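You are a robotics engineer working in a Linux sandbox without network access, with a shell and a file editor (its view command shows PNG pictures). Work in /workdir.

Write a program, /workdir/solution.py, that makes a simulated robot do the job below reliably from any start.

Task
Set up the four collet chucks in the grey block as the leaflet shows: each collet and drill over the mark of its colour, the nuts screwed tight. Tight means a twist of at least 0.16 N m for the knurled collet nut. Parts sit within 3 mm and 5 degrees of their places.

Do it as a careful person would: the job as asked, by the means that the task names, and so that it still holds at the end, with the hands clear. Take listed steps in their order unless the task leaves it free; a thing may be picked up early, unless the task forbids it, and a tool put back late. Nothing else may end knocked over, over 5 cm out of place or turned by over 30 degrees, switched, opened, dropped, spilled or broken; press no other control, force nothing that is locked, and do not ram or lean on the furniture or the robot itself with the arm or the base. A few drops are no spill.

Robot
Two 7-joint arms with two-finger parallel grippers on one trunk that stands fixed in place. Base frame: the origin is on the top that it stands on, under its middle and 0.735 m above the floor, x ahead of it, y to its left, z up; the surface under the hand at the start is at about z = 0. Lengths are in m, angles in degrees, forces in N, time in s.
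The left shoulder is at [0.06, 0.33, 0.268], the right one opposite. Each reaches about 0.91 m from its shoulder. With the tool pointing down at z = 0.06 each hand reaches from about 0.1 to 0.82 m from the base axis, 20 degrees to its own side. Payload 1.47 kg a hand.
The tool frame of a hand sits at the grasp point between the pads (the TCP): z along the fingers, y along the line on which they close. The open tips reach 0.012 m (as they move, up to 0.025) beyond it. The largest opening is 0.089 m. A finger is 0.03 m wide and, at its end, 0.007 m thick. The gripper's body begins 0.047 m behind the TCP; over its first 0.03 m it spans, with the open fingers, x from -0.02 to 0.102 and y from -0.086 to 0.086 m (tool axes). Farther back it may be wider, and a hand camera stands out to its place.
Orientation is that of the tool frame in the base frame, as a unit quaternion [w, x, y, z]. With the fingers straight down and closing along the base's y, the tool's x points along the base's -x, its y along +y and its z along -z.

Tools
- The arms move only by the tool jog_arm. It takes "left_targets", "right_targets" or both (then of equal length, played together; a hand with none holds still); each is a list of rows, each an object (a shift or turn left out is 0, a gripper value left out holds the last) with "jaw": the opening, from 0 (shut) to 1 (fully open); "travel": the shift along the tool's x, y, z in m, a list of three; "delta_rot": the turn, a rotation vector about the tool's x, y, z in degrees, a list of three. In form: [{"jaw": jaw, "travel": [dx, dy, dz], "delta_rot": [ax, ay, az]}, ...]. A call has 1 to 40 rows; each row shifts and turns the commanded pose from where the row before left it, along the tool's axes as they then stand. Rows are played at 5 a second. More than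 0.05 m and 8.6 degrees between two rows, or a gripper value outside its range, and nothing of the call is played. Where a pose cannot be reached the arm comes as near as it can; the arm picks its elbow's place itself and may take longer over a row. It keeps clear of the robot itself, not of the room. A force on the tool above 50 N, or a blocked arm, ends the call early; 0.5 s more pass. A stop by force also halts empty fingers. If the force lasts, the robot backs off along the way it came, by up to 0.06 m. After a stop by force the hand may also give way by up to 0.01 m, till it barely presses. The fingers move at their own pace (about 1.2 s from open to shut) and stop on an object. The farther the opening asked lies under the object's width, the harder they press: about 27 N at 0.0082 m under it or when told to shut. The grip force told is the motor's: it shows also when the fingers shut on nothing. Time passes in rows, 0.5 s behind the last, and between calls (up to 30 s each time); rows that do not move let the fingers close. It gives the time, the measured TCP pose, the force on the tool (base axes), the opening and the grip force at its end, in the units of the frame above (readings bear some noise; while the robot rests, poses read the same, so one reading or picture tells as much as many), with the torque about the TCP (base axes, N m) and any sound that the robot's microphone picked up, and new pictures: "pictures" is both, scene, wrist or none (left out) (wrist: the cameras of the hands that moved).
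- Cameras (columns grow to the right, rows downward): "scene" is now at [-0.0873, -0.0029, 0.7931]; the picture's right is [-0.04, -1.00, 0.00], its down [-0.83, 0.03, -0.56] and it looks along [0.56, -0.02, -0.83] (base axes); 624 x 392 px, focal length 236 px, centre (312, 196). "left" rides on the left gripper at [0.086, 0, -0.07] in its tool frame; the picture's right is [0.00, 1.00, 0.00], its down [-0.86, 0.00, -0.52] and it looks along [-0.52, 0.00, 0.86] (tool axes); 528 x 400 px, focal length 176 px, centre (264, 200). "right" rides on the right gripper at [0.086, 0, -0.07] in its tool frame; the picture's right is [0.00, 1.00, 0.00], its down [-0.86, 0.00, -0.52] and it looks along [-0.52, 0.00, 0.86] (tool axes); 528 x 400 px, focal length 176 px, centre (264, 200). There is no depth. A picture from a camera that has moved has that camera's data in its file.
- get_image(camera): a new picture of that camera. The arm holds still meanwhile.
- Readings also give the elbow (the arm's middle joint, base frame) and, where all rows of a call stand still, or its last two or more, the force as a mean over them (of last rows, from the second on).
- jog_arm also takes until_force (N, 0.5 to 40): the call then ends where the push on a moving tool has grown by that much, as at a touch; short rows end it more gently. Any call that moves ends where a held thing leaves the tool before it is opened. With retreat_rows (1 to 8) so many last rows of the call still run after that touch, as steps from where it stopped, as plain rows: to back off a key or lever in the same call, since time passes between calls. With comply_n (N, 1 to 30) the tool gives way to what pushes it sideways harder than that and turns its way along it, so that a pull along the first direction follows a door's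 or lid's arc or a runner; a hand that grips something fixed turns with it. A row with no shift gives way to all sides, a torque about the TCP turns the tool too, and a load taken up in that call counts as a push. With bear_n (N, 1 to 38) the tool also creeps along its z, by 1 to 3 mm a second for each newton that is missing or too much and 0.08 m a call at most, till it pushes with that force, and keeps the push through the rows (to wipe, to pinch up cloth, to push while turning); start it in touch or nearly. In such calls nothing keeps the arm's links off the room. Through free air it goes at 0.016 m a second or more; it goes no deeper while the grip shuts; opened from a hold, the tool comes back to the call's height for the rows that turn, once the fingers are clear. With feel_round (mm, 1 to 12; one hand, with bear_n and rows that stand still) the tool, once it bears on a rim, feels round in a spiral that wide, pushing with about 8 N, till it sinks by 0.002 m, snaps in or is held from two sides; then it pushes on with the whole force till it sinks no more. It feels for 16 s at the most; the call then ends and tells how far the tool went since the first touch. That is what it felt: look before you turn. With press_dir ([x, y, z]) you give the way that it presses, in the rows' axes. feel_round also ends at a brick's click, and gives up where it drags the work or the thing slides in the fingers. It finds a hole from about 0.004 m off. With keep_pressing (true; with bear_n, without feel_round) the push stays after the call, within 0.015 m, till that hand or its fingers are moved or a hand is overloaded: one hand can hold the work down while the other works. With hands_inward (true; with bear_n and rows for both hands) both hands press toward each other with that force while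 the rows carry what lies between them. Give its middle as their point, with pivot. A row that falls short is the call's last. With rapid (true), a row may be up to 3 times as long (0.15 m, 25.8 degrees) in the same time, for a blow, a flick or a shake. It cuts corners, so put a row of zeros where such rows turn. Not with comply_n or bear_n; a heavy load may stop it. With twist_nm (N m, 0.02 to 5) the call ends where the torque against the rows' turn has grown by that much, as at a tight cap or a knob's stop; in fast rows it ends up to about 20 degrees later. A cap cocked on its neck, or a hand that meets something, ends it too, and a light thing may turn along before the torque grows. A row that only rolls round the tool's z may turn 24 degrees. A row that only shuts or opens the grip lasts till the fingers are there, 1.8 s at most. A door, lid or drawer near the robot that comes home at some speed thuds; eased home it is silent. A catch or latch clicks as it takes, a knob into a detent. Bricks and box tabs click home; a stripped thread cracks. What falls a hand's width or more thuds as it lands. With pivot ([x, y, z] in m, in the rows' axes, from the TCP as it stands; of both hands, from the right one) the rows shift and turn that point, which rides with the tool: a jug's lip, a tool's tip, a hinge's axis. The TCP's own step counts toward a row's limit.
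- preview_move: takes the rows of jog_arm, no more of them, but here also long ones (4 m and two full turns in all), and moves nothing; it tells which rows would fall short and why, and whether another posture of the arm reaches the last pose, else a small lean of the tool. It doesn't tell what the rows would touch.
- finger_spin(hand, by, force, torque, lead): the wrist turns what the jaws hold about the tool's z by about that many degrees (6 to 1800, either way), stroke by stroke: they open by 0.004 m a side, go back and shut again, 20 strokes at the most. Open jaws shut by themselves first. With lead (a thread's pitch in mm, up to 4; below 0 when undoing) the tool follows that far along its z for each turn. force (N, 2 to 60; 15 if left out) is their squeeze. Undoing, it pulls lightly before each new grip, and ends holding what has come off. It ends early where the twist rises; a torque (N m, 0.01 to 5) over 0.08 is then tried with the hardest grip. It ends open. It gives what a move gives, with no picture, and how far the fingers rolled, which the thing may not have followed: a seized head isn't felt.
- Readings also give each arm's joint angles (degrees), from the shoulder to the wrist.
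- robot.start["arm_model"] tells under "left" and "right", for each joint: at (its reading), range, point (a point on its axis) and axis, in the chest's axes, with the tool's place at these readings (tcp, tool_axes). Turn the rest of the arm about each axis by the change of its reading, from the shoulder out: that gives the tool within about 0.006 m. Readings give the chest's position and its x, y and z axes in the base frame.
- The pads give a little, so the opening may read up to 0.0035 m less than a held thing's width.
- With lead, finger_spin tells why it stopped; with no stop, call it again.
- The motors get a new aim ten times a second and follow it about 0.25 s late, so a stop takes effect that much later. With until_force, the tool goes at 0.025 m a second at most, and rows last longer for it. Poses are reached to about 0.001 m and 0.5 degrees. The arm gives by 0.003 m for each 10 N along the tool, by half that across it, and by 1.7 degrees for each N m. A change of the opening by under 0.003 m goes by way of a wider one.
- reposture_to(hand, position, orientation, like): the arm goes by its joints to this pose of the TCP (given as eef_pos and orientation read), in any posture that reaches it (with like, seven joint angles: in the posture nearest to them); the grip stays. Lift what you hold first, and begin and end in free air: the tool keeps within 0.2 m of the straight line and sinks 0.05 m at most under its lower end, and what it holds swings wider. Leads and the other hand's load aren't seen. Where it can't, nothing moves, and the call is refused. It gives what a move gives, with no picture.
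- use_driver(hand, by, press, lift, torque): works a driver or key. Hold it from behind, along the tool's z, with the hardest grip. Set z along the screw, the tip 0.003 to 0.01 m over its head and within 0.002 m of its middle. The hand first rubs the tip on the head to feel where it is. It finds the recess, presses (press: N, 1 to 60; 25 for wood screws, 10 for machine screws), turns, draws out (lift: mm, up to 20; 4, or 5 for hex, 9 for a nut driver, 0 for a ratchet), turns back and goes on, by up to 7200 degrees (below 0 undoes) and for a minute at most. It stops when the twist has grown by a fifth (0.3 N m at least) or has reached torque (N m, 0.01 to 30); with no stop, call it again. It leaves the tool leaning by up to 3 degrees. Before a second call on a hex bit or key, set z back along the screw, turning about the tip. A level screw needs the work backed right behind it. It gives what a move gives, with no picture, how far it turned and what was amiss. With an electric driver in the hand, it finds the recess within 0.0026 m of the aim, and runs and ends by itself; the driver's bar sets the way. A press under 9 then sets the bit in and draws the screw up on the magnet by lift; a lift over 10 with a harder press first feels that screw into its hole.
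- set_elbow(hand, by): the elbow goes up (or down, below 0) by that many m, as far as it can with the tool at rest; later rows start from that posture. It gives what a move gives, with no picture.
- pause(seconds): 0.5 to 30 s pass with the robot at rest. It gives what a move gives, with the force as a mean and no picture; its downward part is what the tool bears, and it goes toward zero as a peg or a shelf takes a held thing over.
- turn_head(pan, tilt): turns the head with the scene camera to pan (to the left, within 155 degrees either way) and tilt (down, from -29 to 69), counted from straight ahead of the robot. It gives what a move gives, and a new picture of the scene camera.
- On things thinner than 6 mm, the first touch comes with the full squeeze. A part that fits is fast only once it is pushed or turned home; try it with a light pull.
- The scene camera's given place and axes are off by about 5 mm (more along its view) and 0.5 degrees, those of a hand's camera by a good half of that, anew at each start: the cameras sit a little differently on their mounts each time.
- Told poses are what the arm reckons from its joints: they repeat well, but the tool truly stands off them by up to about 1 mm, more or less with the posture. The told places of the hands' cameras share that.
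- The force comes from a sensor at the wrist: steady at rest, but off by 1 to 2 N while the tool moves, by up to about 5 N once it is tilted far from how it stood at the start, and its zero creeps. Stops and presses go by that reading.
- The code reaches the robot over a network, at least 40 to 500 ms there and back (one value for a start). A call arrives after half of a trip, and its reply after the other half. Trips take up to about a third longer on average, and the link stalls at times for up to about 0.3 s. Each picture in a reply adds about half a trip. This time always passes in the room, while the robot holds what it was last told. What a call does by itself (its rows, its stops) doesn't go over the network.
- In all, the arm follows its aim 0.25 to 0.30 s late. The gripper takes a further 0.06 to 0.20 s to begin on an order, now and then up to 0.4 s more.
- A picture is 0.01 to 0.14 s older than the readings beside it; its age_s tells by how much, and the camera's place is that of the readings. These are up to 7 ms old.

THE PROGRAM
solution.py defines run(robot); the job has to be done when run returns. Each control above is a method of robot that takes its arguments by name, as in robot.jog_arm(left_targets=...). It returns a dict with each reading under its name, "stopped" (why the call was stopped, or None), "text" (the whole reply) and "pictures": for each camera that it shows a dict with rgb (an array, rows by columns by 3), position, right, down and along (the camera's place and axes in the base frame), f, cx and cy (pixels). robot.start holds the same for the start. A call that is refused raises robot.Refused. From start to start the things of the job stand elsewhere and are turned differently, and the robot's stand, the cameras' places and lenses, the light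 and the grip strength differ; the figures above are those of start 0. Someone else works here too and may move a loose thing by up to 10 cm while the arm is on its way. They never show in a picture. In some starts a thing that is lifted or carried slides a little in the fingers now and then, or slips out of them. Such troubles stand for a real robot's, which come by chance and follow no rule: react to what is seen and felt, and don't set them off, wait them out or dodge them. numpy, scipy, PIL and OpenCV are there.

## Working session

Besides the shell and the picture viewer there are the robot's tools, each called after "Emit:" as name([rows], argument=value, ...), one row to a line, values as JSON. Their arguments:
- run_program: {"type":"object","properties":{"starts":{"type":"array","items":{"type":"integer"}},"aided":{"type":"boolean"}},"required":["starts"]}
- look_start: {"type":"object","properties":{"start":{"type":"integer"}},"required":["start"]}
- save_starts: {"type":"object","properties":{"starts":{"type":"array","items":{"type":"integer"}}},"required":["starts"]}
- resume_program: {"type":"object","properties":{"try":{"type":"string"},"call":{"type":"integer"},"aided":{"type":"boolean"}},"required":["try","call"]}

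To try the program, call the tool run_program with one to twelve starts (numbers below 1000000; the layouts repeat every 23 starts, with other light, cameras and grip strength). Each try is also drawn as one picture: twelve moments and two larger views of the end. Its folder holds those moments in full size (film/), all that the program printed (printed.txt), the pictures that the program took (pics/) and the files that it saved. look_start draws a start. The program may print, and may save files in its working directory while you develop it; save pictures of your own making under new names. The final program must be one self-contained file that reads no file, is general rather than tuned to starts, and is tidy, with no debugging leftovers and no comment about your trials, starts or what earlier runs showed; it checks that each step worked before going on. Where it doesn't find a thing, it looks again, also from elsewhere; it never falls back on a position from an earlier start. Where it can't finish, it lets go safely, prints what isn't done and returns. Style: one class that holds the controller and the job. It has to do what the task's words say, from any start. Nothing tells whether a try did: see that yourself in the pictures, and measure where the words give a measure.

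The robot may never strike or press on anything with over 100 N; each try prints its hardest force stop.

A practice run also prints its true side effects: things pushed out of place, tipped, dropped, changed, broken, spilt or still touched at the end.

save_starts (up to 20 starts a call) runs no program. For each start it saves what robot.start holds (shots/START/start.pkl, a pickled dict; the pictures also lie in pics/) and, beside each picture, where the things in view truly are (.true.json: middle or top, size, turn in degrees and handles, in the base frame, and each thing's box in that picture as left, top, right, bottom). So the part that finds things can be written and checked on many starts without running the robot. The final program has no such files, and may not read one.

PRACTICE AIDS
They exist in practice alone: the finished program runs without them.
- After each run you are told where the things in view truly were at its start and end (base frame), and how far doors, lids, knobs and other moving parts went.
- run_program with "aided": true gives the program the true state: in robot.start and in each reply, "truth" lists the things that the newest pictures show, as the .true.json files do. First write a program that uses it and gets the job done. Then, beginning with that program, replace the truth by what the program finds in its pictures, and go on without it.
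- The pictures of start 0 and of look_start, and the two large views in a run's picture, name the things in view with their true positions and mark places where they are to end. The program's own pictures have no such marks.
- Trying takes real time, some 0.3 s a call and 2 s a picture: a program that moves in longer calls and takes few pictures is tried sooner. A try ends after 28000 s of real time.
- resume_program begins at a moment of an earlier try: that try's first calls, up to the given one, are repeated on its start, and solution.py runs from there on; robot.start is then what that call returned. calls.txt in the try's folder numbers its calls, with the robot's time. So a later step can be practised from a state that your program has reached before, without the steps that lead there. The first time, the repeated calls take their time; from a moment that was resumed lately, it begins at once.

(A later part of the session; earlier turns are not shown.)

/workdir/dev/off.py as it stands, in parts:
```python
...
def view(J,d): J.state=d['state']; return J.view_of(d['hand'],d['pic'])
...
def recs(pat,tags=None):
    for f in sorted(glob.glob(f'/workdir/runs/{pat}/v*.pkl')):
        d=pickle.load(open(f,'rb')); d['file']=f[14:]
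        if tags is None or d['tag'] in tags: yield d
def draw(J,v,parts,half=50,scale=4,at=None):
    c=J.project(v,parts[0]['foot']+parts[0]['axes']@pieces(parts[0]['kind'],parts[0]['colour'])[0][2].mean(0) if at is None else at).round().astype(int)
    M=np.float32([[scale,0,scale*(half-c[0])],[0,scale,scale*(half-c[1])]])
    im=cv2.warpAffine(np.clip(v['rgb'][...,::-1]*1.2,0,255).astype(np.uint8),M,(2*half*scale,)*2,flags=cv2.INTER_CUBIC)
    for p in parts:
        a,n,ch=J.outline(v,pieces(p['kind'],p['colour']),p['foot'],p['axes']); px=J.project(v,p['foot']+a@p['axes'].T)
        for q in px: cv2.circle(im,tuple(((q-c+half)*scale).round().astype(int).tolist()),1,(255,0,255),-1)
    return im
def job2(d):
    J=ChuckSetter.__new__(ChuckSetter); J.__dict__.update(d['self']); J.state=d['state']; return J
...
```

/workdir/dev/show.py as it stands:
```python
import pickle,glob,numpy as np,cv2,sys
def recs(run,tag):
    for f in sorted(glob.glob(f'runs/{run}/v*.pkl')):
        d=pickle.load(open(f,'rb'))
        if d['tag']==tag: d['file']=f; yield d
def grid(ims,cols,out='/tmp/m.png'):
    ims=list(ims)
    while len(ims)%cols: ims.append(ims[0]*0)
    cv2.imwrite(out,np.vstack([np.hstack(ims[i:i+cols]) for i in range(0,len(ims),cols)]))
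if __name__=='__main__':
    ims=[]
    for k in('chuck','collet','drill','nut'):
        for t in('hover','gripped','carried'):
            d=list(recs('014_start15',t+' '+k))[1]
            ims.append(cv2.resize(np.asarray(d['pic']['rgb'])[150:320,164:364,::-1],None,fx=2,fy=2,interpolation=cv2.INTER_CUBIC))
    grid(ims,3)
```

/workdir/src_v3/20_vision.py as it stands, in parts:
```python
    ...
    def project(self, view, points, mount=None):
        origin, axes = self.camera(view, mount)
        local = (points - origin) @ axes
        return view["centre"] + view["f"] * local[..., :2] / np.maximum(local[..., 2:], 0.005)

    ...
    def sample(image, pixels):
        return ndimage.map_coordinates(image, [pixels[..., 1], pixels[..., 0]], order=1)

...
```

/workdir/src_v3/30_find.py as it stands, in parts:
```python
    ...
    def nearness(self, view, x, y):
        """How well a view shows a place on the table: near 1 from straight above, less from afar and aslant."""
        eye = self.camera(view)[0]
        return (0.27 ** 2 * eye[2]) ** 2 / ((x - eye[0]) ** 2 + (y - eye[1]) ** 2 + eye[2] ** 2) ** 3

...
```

Emit:
run_program(starts=[15,16,17,18,19,20,22,9], aided=true)

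```text
start 15: the program ran to its end; ended at 1087 s after 642 calls; force stops 0; side effects: none; picture: runs/022_start15/film.png
truly, at the start (base frame, m): collet chuck middle [0.409, -0.411, 0.048], turned 139.0 degrees; six millimetre collet middle [0.562, 0.12, 0.018], turned 80.0 degrees; six millimetre drill middle [0.356, 0.18, 0.05], turned 82.0 degrees; collet chuck middle [0.439, -0.333, 0.048], turned 89.0 degrees; eight millimetre collet middle [0.423, 0.324, 0.018], turned 102.0 degrees; eight millimetre drill middle [0.366, 0.255, 0.053], turned 82.0 degrees; collet chuck middle [0.334, -0.383, 0.048], turned 169.0 degrees; ten millimetre collet middle [0.55, 0.289, 0.018], turned 94.0 degrees; ten millimetre drill middle [0.35, 0.142, 0.056], turned 82.0 degrees; collet chuck middle [0.365, -0.304, 0.048], turned 34.0 degrees; twelve millimetre collet middle [0.539, 0.204, 0.018], turned 103.0 degrees; twelve millimetre drill middle [0.361, 0.217, 0.059], turned 82.0 degrees; knurled collet nut middle [0.504, -0.167, 0.012], turned -23.0 degrees; knurled collet nut middle [0.534, -0.088, 0.012], turned 25.0 degrees; knurled collet nut middle [0.547, -0.021, 0.012], turned -3.0 degrees; knurled collet nut middle [0.48, 0.132, 0.012], turned -10.0 degrees
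truly, at the end (base frame, m): collet chuck middle [0.409, -0.412, 0.048], turned 139.0 degrees; six millimetre collet middle [0.41, -0.173, 0.088], turned 90.0 degrees; six millimetre drill middle [0.41, -0.173, 0.115], turned 142.0 degrees; collet chuck middle [0.41, 0.052, 0.049], turned 89.0 degrees; eight millimetre collet middle [0.423, 0.324, 0.018], turned 102.0 degrees; eight millimetre drill middle [0.366, 0.255, 0.053], turned 82.0 degrees; collet chuck middle [0.41, -0.172, 0.049], turned -90.0 degrees; ten millimetre collet middle [0.55, 0.289, 0.018], turned 94.0 degrees; ten millimetre drill middle [0.35, 0.142, 0.056], turned 82.0 degrees; collet chuck middle [0.272, -0.335, 0.02], turned -138.0 degrees; twelve millimetre collet middle [0.41, 0.052, 0.088], turned 117.0 degrees; twelve millimetre drill middle [0.41, 0.052, 0.124], turned 133.0 degrees; knurled collet nut middle [0.504, -0.167, 0.012], turned -23.0 degrees; knurled collet nut middle [0.534, -0.088, 0.012], turned 25.0 degrees; knurled collet nut middle [0.41, -0.172, 0.098], turned 74.0 degrees; knurled collet nut middle [0.41, 0.052, 0.098], turned -59.0 degrees
The chuck for the blue mark: stopped: the held thing left the tool; the commanded pose is now the measured one
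The chuck for the red mark: there is no room to take it
The chuck for the green mark: it did not go into its seat
The chuck for the red mark: there is no room to take it
The chuck for the red mark: there is no room to take it
The chuck for the red mark: there is no room to take it
The chuck for the red mark: stopped in row 1 (right hand): the held thing left the tool; the commanded pose is now the measured one
The chuck for the red mark: there is no room to take it
The chuck for the red mark: there is no room to take it
The chuck for the red mark: there is no room to take it
The chuck for the yellow mark: there is no room to take it
The chuck for the yellow mark: there is no room to take it
The chuck for the yellow mark: there is no room to take it
The chuck for the yellow mark: there is no room to take it
The chuck for the yellow mark: there is no room to take it
The chuck for the yellow mark: there is no room to take it
The chuck for the yellow mark: there is no room to take it
The chuck for the yellow mark: there is no room to take it
The drill for the blue mark: it is no longer where it was seen
The drill for the blue mark: it is no longer where it was seen
The drill for the blue mark: it is no longer where it was seen
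Not done: the chuck at the yellow mark is not set; the chuck at the green mark is not set; the collet at the yellow mark is not set; the collet at the green mark is not set; the drill at the yellow mark is not set; the drill at the green mark is not set; the nut at the yellow mark is not set; the nut at the green mark is not set; the nut at the red mark is not tight; the nut at the yellow mark is not tight; the nut at the green mark is not tight; the nut at the blue mark is not tight.

start 16: the program ran to its end; ended at 821 s after 537 calls; force stops 0; side effects: collet on the floor; picture: runs/022_start16/film.png
truly, at the start (base frame, m): collet chuck middle [0.504, -0.277, 0.048], turned 141.0 degrees; six millimetre collet middle [0.572, 0.28, 0.018], turned 70.0 degrees; six millimetre drill middle [0.345, 0.331, 0.05], turned 62.0 degrees; collet chuck middle [0.532, -0.197, 0.048], turned 91.0 degrees; eight millimetre collet middle [0.446, 0.343, 0.018], turned 115.0 degrees; eight millimetre drill middle [0.381, 0.398, 0.053], turned 62.0 degrees; collet chuck middle [0.428, -0.25, 0.048], turned 171.0 degrees; ten millimetre collet middle [0.506, 0.422, 0.018], turned 88.0 degrees; ten millimetre drill middle [0.327, 0.297, 0.056], turned 62.0 degrees; collet chuck middle [0.456, -0.171, 0.048], turned 36.0 degrees; twelve millimetre collet middle [0.455, 0.222, 0.018], turned 88.0 degrees; twelve millimetre drill middle [0.363, 0.364, 0.059], turned 62.0 degrees; knurled collet nut middle [0.57, -0.077, 0.012], turned 2.0 degrees; knurled collet nut middle [0.479, -0.059, 0.012], turned -20.0 degrees; knurled collet nut middle [0.521, 0.061, 0.012], turned -6.0 degrees; knurled collet nut middle [0.53, 0.153, 0.012], turned -30.0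 degrees
truly, at the end (base frame, m): collet chuck middle [0.41, -0.073, 0.049], turned 89.0 degrees; six millimetre collet middle [0.41, -0.073, 0.088], turned 78.0 degrees; six millimetre drill middle [0.41, -0.073, 0.115], turned 42.0 degrees; collet chuck middle [0.41, 0.077, 0.049], turned 90.0 degrees; eight millimetre collet middle [0.409, 0.002, 0.088], turned 64.0 degrees; eight millimetre drill middle [0.409, 0.002, 0.118], turned 42.0 degrees; collet chuck middle [0.41, 0.003, 0.049], turned 90.0 degrees; ten millimetre drill middle [0.41, 0.077, 0.121], turned 72.0 degrees; collet chuck middle [0.41, 0.153, 0.049], turned 89.0 degrees; twelve millimetre drill middle [0.362, 0.364, 0.059], turned 62.0 degrees; knurled collet nut middle [0.57, -0.077, 0.012], turned 2.0 degrees; knurled collet nut middle [0.41, -0.073, 0.098], turned -29.0 degrees; knurled collet nut middle [0.41, 0.003, 0.098], turned 4.0 degrees; knurled collet nut middle [0.41, 0.077, 0.098], turned -20.0 degrees; chuck board middle [0.48, -0.224, 0.017], turned 71.0 degrees; drill block middle [0.354, 0.348, 0.016], turned 62.0 degrees
The collet for the yellow mark: stopped: the held thing left the tool; the commanded pose is now the measured one
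The collet for the green mark: stopped: the held thing left the tool; the commanded pose is now the measured one
The collet for the blue mark: stopped: the held thing left the tool; the commanded pose is now the measured one
The collet for the blue mark: it was not found
The collet for the blue mark: it was not found
Not done: the collet at the blue mark is not set; the drill at the blue mark is not set; the nut at the blue mark is not set; the nut at the red mark is not tight; the nut at the yellow mark is not tight; the nut at the green mark is not tight; the nut at the blue mark is not tight.

start 17: the program ran to its end; ended at 816 s after 514 calls; force stops 0; side effects: none; picture: runs/022_start17/film.png
truly, at the start (base frame, m): collet chuck middle [0.486, -0.302, 0.048], turned -173.0 degrees; six millimetre collet middle [0.467, 0.169, 0.018], turned 76.0 degrees; six millimetre drill middle [0.345, 0.278, 0.05], turned 68.0 degrees; collet chuck middle [0.447, -0.228, 0.048], turned 137.0 degrees; eight millimetre collet middle [0.559, 0.277, 0.018], turned 71.0 degrees; eight millimetre drill middle [0.373, 0.349, 0.053], turned 68.0 degrees; collet chuck middle [0.415, -0.339, 0.048], turned -143.0 degrees; ten millimetre collet middle [0.509, 0.373, 0.018], turned 130.0 degrees; ten millimetre drill middle [0.331, 0.243, 0.056], turned 68.0 degrees; collet chuck middle [0.376, -0.264, 0.048], turned 82.0 degrees; twelve millimetre collet middle [0.482, 0.232, 0.018], turned 93.0 degrees; twelve millimetre drill middle [0.359, 0.314, 0.059], turned 68.0 degrees; knurled collet nut middle [0.535, -0.112, 0.012], turned 9.0 degrees; knurled collet nut middle [0.528, -0.035, 0.012], turned 25.0 degrees; knurled collet nut middle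 [0.469, 0.108, 0.012], turned 3.0 degrees; knurled collet nut middle [0.547, 0.167, 0.012], turned 14.0 degrees
truly, at the end (base frame, m): collet chuck middle [0.41, 0.002, 0.049], turned -89.0 degrees; six millimetre collet middle [0.41, -0.073, 0.088], turned 74.0 degrees; six millimetre drill middle [0.409, -0.073, 0.115], turned 40.0 degrees; collet chuck middle [0.41, 0.153, 0.049], turned 90.0 degrees; eight millimetre collet middle [0.409, 0.002, 0.088], turned 77.0 degrees; eight millimetre drill middle [0.409, 0.002, 0.118], turned 63.0 degrees; collet chuck middle [0.41, -0.073, 0.049], turned -90.0 degrees; ten millimetre collet middle [0.41, 0.078, 0.088], turned 135.0 degrees; ten millimetre drill middle [0.58, 0.07, 0.005], turned -152.0 degrees; collet chuck middle [0.41, 0.078, 0.049], turned 91.0 degrees; twelve millimetre drill middle [0.409, 0.152, 0.124], turned 78.0 degrees; knurled collet nut middle [0.535, -0.112, 0.012], turned 9.0 degrees; knurled collet nut middle [0.41, -0.073, 0.098], turned -35.0 degrees; knurled collet nut middle [0.41, 0.002, 0.098], turned 3.0 degrees; knurled collet nut middle [0.41, 0.153, 0.098], turned 38.0 degrees; chuck board middle [0.431, -0.283, 0.017], turned 117.0 degrees
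The chuck for the yellow mark: stopped: the held thing left the tool; the commanded pose is now the measured one
The chuck for the yellow mark: stopped: the held thing left the tool; the commanded pose is now the measured one
The collet for the yellow mark: it is no longer where it was seen
The drill for the yellow mark: stopped: the held thing left the tool; the commanded pose is now the measured one
The drill for the green mark: stopped: the held thing left the tool; the commanded pose is now the measured one
The drill for the green mark: stopped in row 4 (right hand): the arm was blocked (upper arm on something outside); the commanded pose is now the measured one
The drill for the green mark: stopped in row 12 (right hand): the arm was blocked (upper arm on something outside); the commanded pose is now the measured one
The drill for the green mark: stopped in row 4 (right hand): the arm was blocked (upper arm on something outside); the commanded pose is now the measured one
The drill for the green mark: the right hand fell short of its aim
The drill for the green mark: stopped in row 6 (right hand): the arm was blocked (upper arm on something outside); the commanded pose is now the measured one
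The drill for the green mark: stopped in row 6 (right hand): the arm was blocked (upper arm on something outside); the commanded pose is now the measured one
Not done: the drill at the green mark is not set; the nut at the green mark is not set; the nut at the red mark is not tight; the nut at the yellow mark is not tight; the nut at the green mark is not tight; the nut at the blue mark is not tight.

start 18: the program ran to its end; ended at 721 s after 488 calls; force stops 0; side effects: none; picture: runs/022_start18/film.png
truly, at the start (base frame, m): collet chuck middle [0.487, -0.284, 0.048], turned -174.0 degrees; six millimetre collet middle [0.563, 0.202, 0.018], turned 65.0 degrees; six millimetre drill middle [0.325, 0.317, 0.05], turned 95.0 degrees; collet chuck middle [0.45, -0.208, 0.048], turned 136.0 degrees; eight millimetre collet middle [0.489, 0.416, 0.018], turned 102.0 degrees; eight millimetre drill middle [0.319, 0.393, 0.053], turned 95.0 degrees; collet chuck middle [0.414, -0.319, 0.048], turned -144.0 degrees; ten millimetre collet middle [0.442, 0.428, 0.018], turned 77.0 degrees; ten millimetre drill middle [0.328, 0.279, 0.056], turned 95.0 degrees; collet chuck middle [0.378, -0.243, 0.048], turned 81.0 degrees; twelve millimetre collet middle [0.437, 0.252, 0.018], turned 92.0 degrees; twelve millimetre drill middle [0.322, 0.355, 0.059], turned 95.0 degrees; knurled collet nut middle [0.555, -0.089, 0.012], turned -27.0 degrees; knurled collet nut middle [0.474, -0.049, 0.012], turned 38.0 degrees; knurled collet nut middle [0.514, 0.027, 0.012], turned 19.0 degrees; knurled collet nut middle [0.496, 0.144, 0.012], turned 15.0 degrees
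truly, at the end (base frame, m): collet chuck middle [0.41, 0.003, 0.049], turned -89.0 degrees; six millimetre collet middle [0.41, -0.072, 0.088], turned 76.0 degrees; six millimetre drill middle [0.409, -0.072, 0.115], turned 143.0 degrees; collet chuck middle [0.41, 0.153, 0.049], turned 90.0 degrees; eight millimetre collet middle [0.41, 0.003, 0.088], turned 107.0 degrees; eight millimetre drill middle [0.409, 0.003, 0.118], turned 144.0 degrees; collet chuck middle [0.41, -0.072, 0.049], turned -90.0 degrees; ten millimetre collet middle [0.41, 0.077, 0.088], turned 86.0 degrees; ten millimetre drill middle [0.351, 0.1, 0.005], turned -22.0 degrees; collet chuck middle [0.41, 0.078, 0.049], turned 91.0 degrees; twelve millimetre drill middle [0.41, 0.153, 0.124], turned 105.0 degrees; knurled collet nut middle [0.555, -0.089, 0.012], turned -27.0 degrees; knurled collet nut middle [0.41, -0.072, 0.098], turned 28.0 degrees; knurled collet nut middle [0.41, 0.003, 0.098], turned -50.0 degrees; knurled collet nut middle [0.41, 0.153, 0.098], turned 24.0 degrees; chuck board middle [0.432, -0.263, 0.017], turned 116.0 degrees
The collet for the yellow mark: stopped: the held thing left the tool; the commanded pose is now the measured one
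The drill for the green mark: stopped: the held thing left the tool; the commanded pose is now the measured one
The drill for the green mark: stopped: the held thing left the tool; the commanded pose is now the measured one
The drill for the green mark: there is no room to take it
The drill for the green mark: there is no room to take it
The drill for the green mark: there is no room to take it
The drill for the green mark: there is no room to take it
The drill for the green mark: there is no room to take it
The drill for the green mark: there is no room to take it
Not done: the drill at the green mark is not set; the nut at the green mark is not set; the nut at the red mark is not tight; the nut at the yellow mark is not tight; the nut at the green mark is not tight; the nut at the blue mark is not tight.

start 19: the program ran to its end; ended at 1335 s after 643 calls; force stops 0; side effects: none; picture: runs/022_start19/film.png
truly, at the start (base frame, m): collet chuck middle [0.524, -0.27, 0.048], turned 164.0 degrees; six millimetre collet middle [0.548, 0.27, 0.018], turned 82.0 degrees; six millimetre drill middle [0.347, 0.3, 0.05], turned 79.0 degrees; collet chuck middle [0.518, -0.186, 0.048], turned 114.0 degrees; eight millimetre collet middle [0.429, 0.413, 0.018], turned 91.0 degrees; eight millimetre drill middle [0.361, 0.375, 0.053], turned 79.0 degrees; collet chuck middle [0.444, -0.275, 0.048], turned -166.0 degrees; ten millimetre collet middle [0.57, 0.332, 0.018], turned 86.0 degrees; ten millimetre drill middle [0.34, 0.263, 0.056], turned 79.0 degrees; collet chuck middle [0.438, -0.192, 0.048], turned 59.0 degrees; twelve millimetre collet middle [0.442, 0.341, 0.018], turned 104.0 degrees; twelve millimetre drill middle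 [0.354, 0.337, 0.059], turned 79.0 degrees; knurled collet nut middle [0.49, -0.083, 0.012], turned -11.0 degrees; knurled collet nut middle [0.491, 0.019, 0.012], turned -1.0 degrees; knurled collet nut middle [0.5, 0.09, 0.012], turned -4.0 degrees; knurled collet nut middle [0.482, 0.207, 0.012], turned 29.0 degrees
truly, at the end (base frame, m): collet chuck middle [0.41, 0.078, 0.049], turned 90.0 degrees; six millimetre collet middle [0.548, 0.27, 0.018], turned 82.0 degrees; six millimetre drill middle [0.346, 0.3, 0.05], turned 79.0 degrees; collet chuck middle [0.491, -0.092, 0.039], turned 109.0 degrees; eight millimetre collet middle [0.41, 0.003, 0.088], turned 104.0 degrees; eight millimetre drill middle [0.41, 0.003, 0.118], turned 139.0 degrees; collet chuck middle [0.41, 0.003, 0.049], turned -89.0 degrees; ten millimetre collet middle [0.41, 0.078, 0.088], turned 169.0 degrees; ten millimetre drill middle [0.409, 0.078, 0.121], turned 50.0 degrees; collet chuck middle [0.41, 0.153, 0.049], turned 90.0 degrees; twelve millimetre collet middle [0.443, 0.345, 0.018], turned 103.0 degrees; twelve millimetre drill middle [0.354, 0.337, 0.059], turned 79.0 degrees; knurled collet nut middle [0.489, -0.07, 0.012], turned -5.0 degrees; knurled collet nut middle [0.491, 0.019, 0.012], turned -1.0 degrees; knurled collet nut middle [0.41, 0.003, 0.098], turned -15.0 degrees; knurled collet nut middle [0.41, 0.078, 0.098], turned 39.0 degrees
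The chuck for the blue mark: stopped: the held thing left the tool; the commanded pose is now the measured one
The chuck for the red mark: it was not found
The chuck for the red mark: it was not found
The collet for the blue mark: there is no room to set it in
The collet for the blue mark: there is no room to set it in
The collet for the blue mark: there is no room to set it in
The collet for the blue mark: there is no room to set it in
The collet for the blue mark: there is no room to set it in
The collet for the blue mark: there is no room to set it in
The collet for the blue mark: there is no room to set it in
The collet for the blue mark: there is no room to set it in
The nut for the green mark: it is no longer where it was seen
Not done: the chuck at the red mark is not set; the collet at the red mark is not set; the collet at the blue mark is not set; the drill at the red mark is not set; the drill at the blue mark is not set; the nut at the red mark is not set; the nut at the blue mark is not set; the nut at the red mark is not tight; the nut at the yellow mark is not tight; the nut at the green mark is not tight; the nut at the blue mark is not tight.

start 20: the program ran to its end; ended at 1407 s after 712 calls; force stops 0; side effects: none; picture: runs/022_start20/film.png
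truly, at the start (base frame, m): collet chuck middle [0.463, -0.345, 0.048], turned 140.0 degrees; six millimetre collet middle [0.57, 0.313, 0.018], turned 73.0 degrees; six millimetre drill middle [0.299, 0.337, 0.05], turned 98.0 degrees; collet chuck middle [0.492, -0.266, 0.048], turned 90.0 degrees; eight millimetre collet middle [0.394, 0.289, 0.018], turned 73.0 degrees; eight millimetre drill middle [0.289, 0.412, 0.053], turned 98.0 degrees; collet chuck middle [0.388, -0.317, 0.048], turned 170.0 degrees; ten millimetre collet middle [0.462, 0.432, 0.018], turned 107.0 degrees; ten millimetre drill middle [0.304, 0.299, 0.056], turned 98.0 degrees; collet chuck middle [0.417, -0.239, 0.048], turned 35.0 degrees; twelve millimetre collet middle [0.533, 0.182, 0.018], turned 123.0 degrees; twelve millimetre drill middle [0.294, 0.374, 0.059], turned 98.0 degrees; knurled collet nut middle [0.519, -0.125, 0.012], turned -7.0 degrees; knurled collet nut middle [0.542, -0.034, 0.012], turned -18.0 degrees; knurled collet nut middle [0.542, 0.044, 0.012], turned 8.0 degrees; knurled collet nut middle [0.47, 0.211, 0.012], turned 8.0 degrees
truly, at the end (base frame, m): collet chuck middle [0.41, 0.003, 0.049], turned 90.0 degrees; six millimetre collet middle [0.57, 0.313, 0.018], turned 73.0 degrees; six millimetre drill middle [0.299, 0.337, 0.05], turned 98.0 degrees; collet chuck middle [0.41, 0.153, 0.049], turned 90.0 degrees; eight millimetre collet middle [0.411, 0.003, 0.088], turned 82.0 degrees; eight millimetre drill middle [0.411, 0.003, 0.118], turned 57.0 degrees; collet chuck middle [0.41, 0.078, 0.049], turned 90.0 degrees; ten millimetre collet middle [0.41, 0.078, 0.088], turned 117.0 degrees; ten millimetre drill middle [0.41, 0.079, 0.121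], turned 117.0 degrees; collet chuck middle [0.456, -0.159, 0.024], turned 78.0 degrees; twelve millimetre drill middle [0.41, 0.153, 0.124], turned 68.0 degrees; knurled collet nut middle [0.523, -0.122, 0.012], turned -5.0 degrees; knurled collet nut middle [0.542, -0.034, 0.012], turned -18.0 degrees; knurled collet nut middle [0.41, 0.003, 0.098], turned -62.0 degrees; knurled collet nut middle [0.41, 0.153, 0.098], turned 9.0 degrees; chuck board middle [0.44, -0.292, 0.017], turned 70.0 degrees
The chuck for the blue mark: stopped: the held thing left the tool; the commanded pose is now the measured one
The chuck for the blue mark: stopped: the held thing left the tool; the commanded pose is now the measured one
The chuck for the red mark: it was not found
The chuck for the red mark: it was not found
The drill for the green mark: it does not sit in its seat
The drill for the green mark: there is no room to take it
The drill for the green mark: it was not found
The drill for the green mark: there is no room to take it
The drill for the green mark: there is no room to take it
Not done: the chuck at the red mark is not set; the collet at the red mark is not set; the drill at the red mark is not set; the drill at the green mark is not set; the nut at the red mark is not set; the nut at the green mark is not set; the nut at the red mark is not tight; the nut at the yellow mark is not tight; the nut at the green mark is not tight; the nut at the blue mark is not tight.

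start 22: the program ran to its end; ended at 755 s after 504 calls; force stops 0; side effects: none; picture: runs/022_start22/film.png
truly, at the start (base frame, m): collet chuck middle [0.427, -0.332, 0.048], turned 171.0 degrees; six millimetre collet middle [0.566, 0.3, 0.018], turned 89.0 degrees; six millimetre drill middle [0.328, 0.343, 0.05], turned 114.0 degrees; collet chuck middle [0.411, -0.25, 0.048], turned 121.0 degrees; eight millimetre collet middle [0.412, 0.413, 0.018], turned 83.0 degrees; eight millimetre drill middle [0.297, 0.412, 0.053], turned 114.0 degrees; collet chuck middle [0.348, -0.347, 0.048], turned -159.0 degrees; ten millimetre collet middle [0.479, 0.417, 0.018], turned 123.0 degrees; ten millimetre drill middle [0.343, 0.308, 0.056], turned 114.0 degrees; collet chuck middle [0.333, -0.265, 0.048], turned 66.0 degrees; twelve millimetre collet middle [0.44, 0.287, 0.018], turned 111.0 degrees; twelve millimetre drill middle [0.312, 0.377, 0.059], turned 114.0 degrees; knurled collet nut middle [0.524, -0.103, 0.012], turned -37.0 degrees; knurled collet nut middle [0.498, -0.021, 0.012], turned -23.0 degrees; knurled collet nut middle [0.523, 0.075, 0.012], turned 0.0 degrees; knurled collet nut middle [0.494, 0.218, 0.012], turned -15.0 degrees
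truly, at the end (base frame, m): collet chuck middle [0.41, 0.003, 0.049], turned 90.0 degrees; six millimetre collet middle [0.41, -0.072, 0.088], turned 112.0 degrees; six millimetre drill middle [0.41, -0.072, 0.115], turned 143.0 degrees; collet chuck middle [0.41, 0.153, 0.049], turned 89.0 degrees; eight millimetre collet middle [0.41, 0.003, 0.088], turned -44.0 degrees; eight millimetre drill middle [0.409, 0.003, 0.118], turned -14.0 degrees; collet chuck middle [0.41, -0.072, 0.049], turned -91.0 degrees; ten millimetre collet middle [0.41, 0.078, 0.088], turned 137.0 degrees; ten millimetre drill middle [0.409, 0.078, 0.121], turned 132.0 degrees; collet chuck middle [0.41, 0.078, 0.049], turned 91.0 degrees; twelve millimetre drill middle [0.409, 0.152, 0.124], turned 124.0 degrees; knurled collet nut middle [0.41, -0.072, 0.098], turned -46.0 degrees; knurled collet nut middle [0.41, 0.003, 0.098], turned 37.0 degrees; knurled collet nut middle [0.41, 0.078, 0.098], turned 14.0 degrees; knurled collet nut middle [0.41, 0.153, 0.098], turned -5.0 degrees; chuck board middle [0.38, -0.298, 0.017], turned 101.0 degrees
The collet for the red mark: stopped: the held thing left the tool; the commanded pose is now the measured one
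The collet for the yellow mark: stopped: the held thing left the tool; the commanded pose is now the measured one
The drill for the yellow mark: stopped: the held thing left the tool; the commanded pose is now the measured one
The drill for the green mark: stopped: the held thing left the tool; the commanded pose is now the measured one
The drill for the green mark: stopped: the held thing left the tool; the commanded pose is now the measured one
Not done: the nut at the red mark is not tight; the nut at the yellow mark is not tight; the nut at the green mark is not tight; the nut at the blue mark is not tight.

start 9: the program ran to its end; ended at 674 s after 406 calls; force stops 0; side effects: none; picture: runs/022_start9/film.png
truly, at the start (base frame, m): collet chuck middle [0.45, -0.371, 0.048], turned -169.0 degrees; six millimetre collet middle [0.566, 0.156, 0.018], turned 66.0 degrees; six millimetre drill middle [0.357, 0.194, 0.05], turned 84.0 degrees; collet chuck middle [0.408, -0.298, 0.048], turned 141.0 degrees; eight millimetre collet middle [0.432, 0.324, 0.018], turned 100.0 degrees; eight millimetre drill middle [0.365, 0.27, 0.053], turned 84.0 degrees; collet chuck middle [0.382, -0.411, 0.048], turned -139.0 degrees; ten millimetre collet middle [0.498, 0.334, 0.018], turned 110.0 degrees; ten millimetre drill middle [0.353, 0.157, 0.056], turned 84.0 degrees; collet chuck middle [0.339, -0.339, 0.048], turned 86.0 degrees; twelve millimetre collet middle [0.512, 0.11, 0.018], turned 54.0 degrees; twelve millimetre drill middle [0.361, 0.232, 0.059], turned 84.0 degrees; knurled collet nut middle [0.536, -0.172, 0.012], turned -20.0 degrees; knurled collet nut middle [0.467, -0.157, 0.012], turned -11.0 degrees; knurled collet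 nut middle [0.532, -0.076, 0.012], turned -28.0 degrees; knurled collet nut middle [0.512, 0.012, 0.012], turned -8.0 degrees
truly, at the end (base frame, m): collet chuck middle [0.41, -0.098, 0.049], turned -91.0 degrees; six millimetre collet middle [0.41, -0.172, 0.088], turned 74.0 degrees; six millimetre drill middle [0.41, -0.172, 0.115], turned 142.0 degrees; collet chuck middle [0.26, -0.281, 0.02], turned -159.0 degrees; eight millimetre collet middle [0.41, -0.098, 0.088], turned 107.0 degrees; eight millimetre drill middle [0.41, -0.098, 0.118], turned 143.0 degrees; collet chuck middle [0.41, -0.172, 0.049], turned -91.0 degrees; ten millimetre collet middle [0.41, -0.023, 0.088], turned 120.0 degrees; ten millimetre drill middle [0.41, -0.023, 0.121], turned 94.0 degrees; collet chuck middle [0.41, -0.023, 0.049], turned 90.0 degrees; twelve millimetre collet middle [0.512, 0.11, 0.018], turned 54.0 degrees; twelve millimetre drill middle [0.36, 0.232, 0.059], turned 84.0 degrees; knurled collet nut middle [0.536, -0.172, 0.012], turned -20.0 degrees; knurled collet nut middle [0.41, -0.172, 0.098], turned -14.0 degrees; knurled collet nut middle [0.41, -0.098, 0.098], turned -39.0 degrees; knurled collet nut middle [0.41, -0.023, 0.098], turned 62.0 degrees
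The chuck for the blue mark: stopped: the held thing left the tool; the commanded pose is now the measured one
The chuck for the blue mark: stopped: the held thing left the tool; the commanded pose is now the measured one
The chuck for the red mark: there is no room to take it
The chuck for the red mark: there is no room to take it
The chuck for the blue mark: there is no room to take it
The chuck for the blue mark: there is no room to take it
The chuck for the blue mark: there is no room to take it
The chuck for the blue mark: there is no room to take it
Not done: the chuck at the blue mark is not set; the collet at the blue mark is not set; the drill at the blue mark is not set; the nut at the blue mark is not set; the nut at the red mark is not tight; the nut at the yellow mark is not tight; the nut at the green mark is not tight; the nut at the blue mark is not tight.
```

```bash
cd /workdir; for r in runs/022_*; do echo $r; grep -A30 "DROP" $r/log.txt | awk '/DROP/{print; s=1} /stock/{if(s){print; s=0}}' | cut -c1-210; done
```

```text
runs/022_start15
  80  109.7 DROP chuck None [372.69, -233.16, 129.5] [([0.345, -0.327, 0.057], 58)]
  93  126.5 stock 10.17 {} [('chuck', None, [370.0, -293.0, 49.0], [-0.59, -0.8, 0.03])]
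runs/022_start16
 164  246.1 DROP collet yellow [447.66, 342.35, 128.7] [([0.446, 0.312, 0.012], 82)]
 176  260.1 stock 1.74 {} [('collet', 'yellow', [447.0, 329.0, 9.0], [-0.02, -0.99, 0.15])]
 207  308.5 DROP collet green [506.21, 422.4, 58.0] [([0.512, 0.444, 0.012], 82)]
 219  323.2 stock 1.43 {} [('collet', 'green', [509.0, 427.0, 8.0], [0.2, 0.97, 0.15])]
 264  394.5 DROP collet blue [440.75, 198.59, 128.2] [([1.081, -0.397, -0.717], 180)]
 276  408.0 stock 2.14 {('collet', 'blue'): 1} []
runs/022_start17
 113  167.1 DROP chuck None [457.35, -185.0, 129.1] []
 125  181.4 stock 9.78 {} [('chuck', None, [470.0, -241.0, 34.0], [-0.0, -0.0, 1.0])]
 137  203.8 DROP chuck None [469.84, -241.76, 134.4] []
 150  219.0 stock 10.04 {} [('chuck', None, [470.0, -237.0, 33.0], [-0.01, -0.0, 1.0])]
 303  458.5 DROP drill yellow [372.99, 349.73, 100.4] [([0.372, 0.349, 0.053], 0)]
 315  475.1 stock 0.43 {} []
 349  522.1 DROP drill green [361.45, 180.75, 178.4] [([0.302, 0.167, 0.005], 90)]
 361  537.0 stock 0.86 {} [('drill', 'green', [335.0, 206.0, 4.0], [-0.66, -0.76, -0.0])]
runs/022_start18
 160  243.8 DROP collet yellow [488.5, 416.5, 128.2] [([0.488, 0.416, 0.018], 0)]
 172  257.7 stock 0.54 {} []
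 274  411.5 DROP drill green [336.34, 256.11, 178.7] [([0.327, 0.279, 0.056], 0)]
 286  426.2 stock 0.47 {} []
 298  443.8 DROP drill green [402.05, 99.2, 178.4] [([0.351, 0.1, 0.005], 90)]
 318  472.2 stock 1.12 {} [('drill', 'green', [338.0, 68.0, 4.0], [0.38, 0.93, 0.0])]
runs/022_start19
  77  111.7 DROP chuck None [474.2, -50.05, 129.1] [([0.491, -0.092, 0.039], 38)]
  89  126.1 stock 15.37 {('chuck', None): 1, ('nut', None): 1} []
runs/022_start20
  76  101.2 DROP chuck None [418.35, -238.99, 104.4] []
  88  116.1 stock 3.08 {} []
 102  135.0 DROP chuck None [415.65, -117.25, 129.5] [([0.456, -0.159, 0.024], 69)]
 115  149.7 stock 15.75 {('chuck', None): 1} []
runs/022_start22
 155  235.2 DROP collet red [529.16, 212.4, 127.8] [([0.559, 0.264, 0.018], 0)]
 167  249.9 stock 0.62 {} []
 199  297.2 DROP collet yellow [411.51, 389.51, 128.6] [([0.425, 0.412, 0.012], 82)]
 211  311.2 stock 2.01 {} [('collet', 'yellow', [409.0, 413.0, 9.0], [0.99, -0.05, 0.14])]
 314  470.7 DROP drill yellow [297.65, 413.14, 183.94] [([0.297, 0.412, 0.053], 0)]
 326  484.4 stock 0.6 {} []
 356  527.5 DROP drill green [343.21, 308.1, 178.4] [([0.343, 0.308, 0.056], 0)]
 368  541.0 stock 0.33 {} []
 381  555.8 DROP drill green [343.95, 307.9, 158.9] [([0.343, 0.308, 0.056], 0)]
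 394  570.1 stock 0.33 {} []
runs/022_start9
  82  128.2 DROP chuck None [407.94, -298.27, 130.1] []
  94  144.6 stock 2.48 {} []
 109  166.3 DROP chuck None [408.86, -157.99, 129.5] [([0.26, -0.281, 0.02], 90)]
 122  184.1 stock 8.52 {} [('chuck', None, [275.0, -321.0, 19.0], [-0.36, 0.93, 0.0])]
```

```bash
cd /workdir && cat > /tmp/a.py <<'E'
exec(open('dev/off.py').read())
ims=[]
for run,p,lo,hi in(('022_start15',(.36,-.31,.05),80,95),('022_start15',(.272,-.335,.02),300,9999),('022_start19',(.491,-.092,.039),77,999),('022_start20',(.456,-.159,.024),102,999),('022_start9',(.26,-.281,.02),109,999),('022_start18',(.351,.1,.005),298,999)):
    best=None
    for d in recs(run,['look_down']):
        if not lo<d['call']<hi: continue
        J=job2(d); v=view(J,d); s=J.nearness(v,p[0],p[1])*J.sample(v['free'],J.project(v,np.array([p])))[0]
        if best is None or s>best[0]: best=(s,J,v,d)
    s,J,v,d=best; print(d['file'],s); ims.append(draw(J,v,[],80,3,at=np.array(p)))
grid(ims,3)
E
python3 /tmp/a.py; grep -v " sight\| spot" runs/022_start15/log.txt | sed -n 3,70p | cut -c1-200
```

```text
022_start15/v026.pkl 0.8673218186269112
022_start15/v102.pkl 0.398676273931402
022_start19/v063.pkl 0.9888468008904843
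022_start20/v033.pkl 1.0192332534795165
022_start9/v067.pkl 0.37430387450759517
022_start18/v091.pkl 0.7395483108974975
  67   82.6 stock 12.46 {} []
  67   82.6 == bring chuck blue from [ 364. -305.    5.] v023
  76  106.5 picked right [363.83, -304.52, 64.91, 160.0, 0.0] 31.7 [3.0, -24.3, 1.8, 157.9, 1.1, 46.5, 24.0]
  80  109.7 DROP chuck None [372.69, -233.16, 129.5] [([0.345, -0.327, 0.057], 58)]
  80  109.7 TROUBLE <run_path>.Trouble: stopped: the held thing left the tool; the commanded pose is now the measured one ['set_all', 'bring', 'bring', 'insert', 'travel', 'move']
  82  115.2 == recovered v025
  93  126.5 stock 10.17 {} [('chuck', None, [370.0, -293.0, 49.0], [-0.59, -0.8, 0.03])]
  93  126.5 == bring chuck red from [ 370. -293.   49.] v029
  93  126.5 TROUBLE <run_path>.Trouble: there is no room to take it ['set_all', 'bring', 'bring']
  94  137.8 == recovered v029
 103  147.3 stock 18.64 {('chuck', None): 1} []
 111  173.9 stock 23.95 {('chuck', None): 1} []
 119  206.1 stock 25.76 {('chuck', None): 1} []
 132  249.4 stock 26.91 {('chuck', None): 1} []
 140  284.5 stock 20.02 {('chuck', None): 1} []
 148  312.8 stock 20.92 {('chuck', None): 1} []
 148  312.8 == bring chuck blue from [ 438. -333.    5.] v053
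 160  350.7 picked right [438.2, -333.29, 64.57, 190.0, 0.0] 31.2 [-0.4, -8.8, -0.1, 144.3, -0.1, 44.6, -10.6]
 163  356.2 held chuck 0.6 0.11 -0.43 0.96
 165  362.6 lowered chuck blue [0.0, 0.0] 0.0 5.41 [-2.5, -3.0, 3.6]
 168  365.1 in_seat chuck None [0.1, 0.1, -0.9] 0.89 161.0 1.0 err [-0.8, -0.9, -0.9] tilt 0 yaw 89.0
 168  365.1 true err [-0.8, -0.9, -0.0] tilt 0 yaw 89.0
 168  365.1 == bring chuck green from [ 333. -382.    4.] v057
 178  377.5 picked right [332.77, -383.06, 64.46, 230.0, 0.0] 31.7 [-9.3, -30.8, -1.7, 162.7, -1.3, 48.1, -60.0]
 182  384.3 held chuck 2.32 -21.33 -2.07 0.57
 185  390.1 held chuck 4.98 -7.35 -0.21 0.57
 185  390.1 lowered chuck green [0.0, 0.0] 0.0 53.58 [0.9, 0.7, -2.5]
 189  396.4 held chuck 0.35 -0.99 -0.35 0.43
 189  396.4 lowered chuck green [0.0, 0.0] 0.0 19.82 [1.8, 0.5, -1.9]
 193  401.2 held chuck -0.89 0.13 0.05 0.54
 193  401.2 lowered chuck green [2.2, 0.0] 0.0 34.2 [3.1, 1.1, -5.2]
 197  406.9 held chuck 0.12 -2.38 -0.05 0.45
 197  406.9 lowered chuck green [-2.2, 0.0] 0.0 19.89 [0.2, 1.3, -3.0]
 201  413.0 held chuck -12.95 5.11 0.25 0.37
 201  413.0 lowered chuck green [0.0, 2.0] 0.0 20.04 [3.7, 3.9, -3.6]
 205  418.8 held chuck 1.02 -1.41 0.22 0.58
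 205  418.8 lowered chuck green [0.0, -2.0] 0.0 20.35 [0.9, -2.0, -3.5]
 209  423.6 held chuck -0.47 -0.23 0.87 0.48
 209  423.6 lowered chuck green [2.0, 2.0] 0.0 37.34 [4.7, 3.5, -5.8]
 213  428.9 held chuck -7.91 2.81 0.88 0.56
 213  428.9 lowered chuck green [-2.0, 2.0] 0.0 12.69 [0.4, 2.1, -2.4]
 217  432.4 held chuck -0.06 2.49 -0.38 0.46
 217  432.4 lowered chuck green [-2.0, 2.0] 2.5 12.77 [0.4, 2.1, -2.6]
 221  436.1 held chuck -0.07 2.69 0.98 0.53
 221  436.1 lowered chuck green [-2.0, 2.0] -2.5 12.83 [0.9, 3.5, -3.2]
 225  440.2 held chuck 0.45 1.58 -0.11 0.53
 225  440.2 lowered chuck green [-2.0, 2.0] 5 12.86 [1.5, 3.6, -3.2]
 229  444.4 held chuck 0.5 -0.15 -1.59 0.63
 229  444.4 lowered chuck green [-2.0, 2.0] -5 12.55 [0.1, 2.2, -2.7]
 233  449.1 held chuck 0.39 1.83 -0.18 0.47
 233  449.1 lowered chuck green [-2.0, 2.0] 8 12.76 [0.4, 1.4, -2.7]
 233  449.1 TROUBLE <run_path>.Trouble: it did not go into its seat ['set_all', 'bring', 'bring', 'insert']
 241  463.1 == recovered v073
 254  478.3 stock 10.95 {('chuck', None): 1} [('chuck', None, [312.0, -407.0, 38.0], [0.26, 0.3, 0.92])]
 272  516.1 stock 9.27 {('chuck', None): 1} [('chuck', None, [312.0, -407.0, 38.0], [0.26, 0.3, 0.92])]
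 290  548.8 stock 11.46 {('chuck', None): 1} [('chuck', None, [312.0, -407.0, 38.0], [0.26, 0.3, 0.92])]
 308  583.4 stock 8.87 {} [('chuck', None, [312.0, -407.0, 38.0], [0.26, 0.3, 0.92]), ('chuck', None, [312.0, -355.0, 19.0], [-0.71, 0.7, -0.0])]
 308  583.4 == bring chuck red from [ 312. -355.   19.] v089
 308  583.4 TROUBLE <run_path>.Trouble: there is no room to take it ['set_all', 'bring', 'bring']
 309  593.3 == recovered v089
 322  607.4 stock 8.58 {} [('chuck', None, [300.0, -367.0, 20.0], [-0.66, 0.75, 0.0]), ('chuck', None, [303.0, -426.0, 39.0], [0.46, 0.84, 0.3])]
 322  607.4 == bring chuck red from [ 300. -367.   20.] v093
 322  607.4 TROUBLE <run_path>.Trouble: there is no room to take it ['set_all', 'bring', 'bring']
 323  617.9 == recovered v093
 332  625.5 stock 4.88 {} [('chuck', None, [303.0, -424.0, 37.0], [0.47, 0.81, 0.35]), ('chuck', None, [300.0, -367.0, 20.0], [-0.67, 0.75, 0.0])]
 332  625.5 == bring chuck red from [ 300. -367.   20.] v097
 332  625.5 TROUBLE <run_path>.Trouble: there is no room to take it ['set_all', 'bring', 'bring']
 333  631.6 == recovered v097
```

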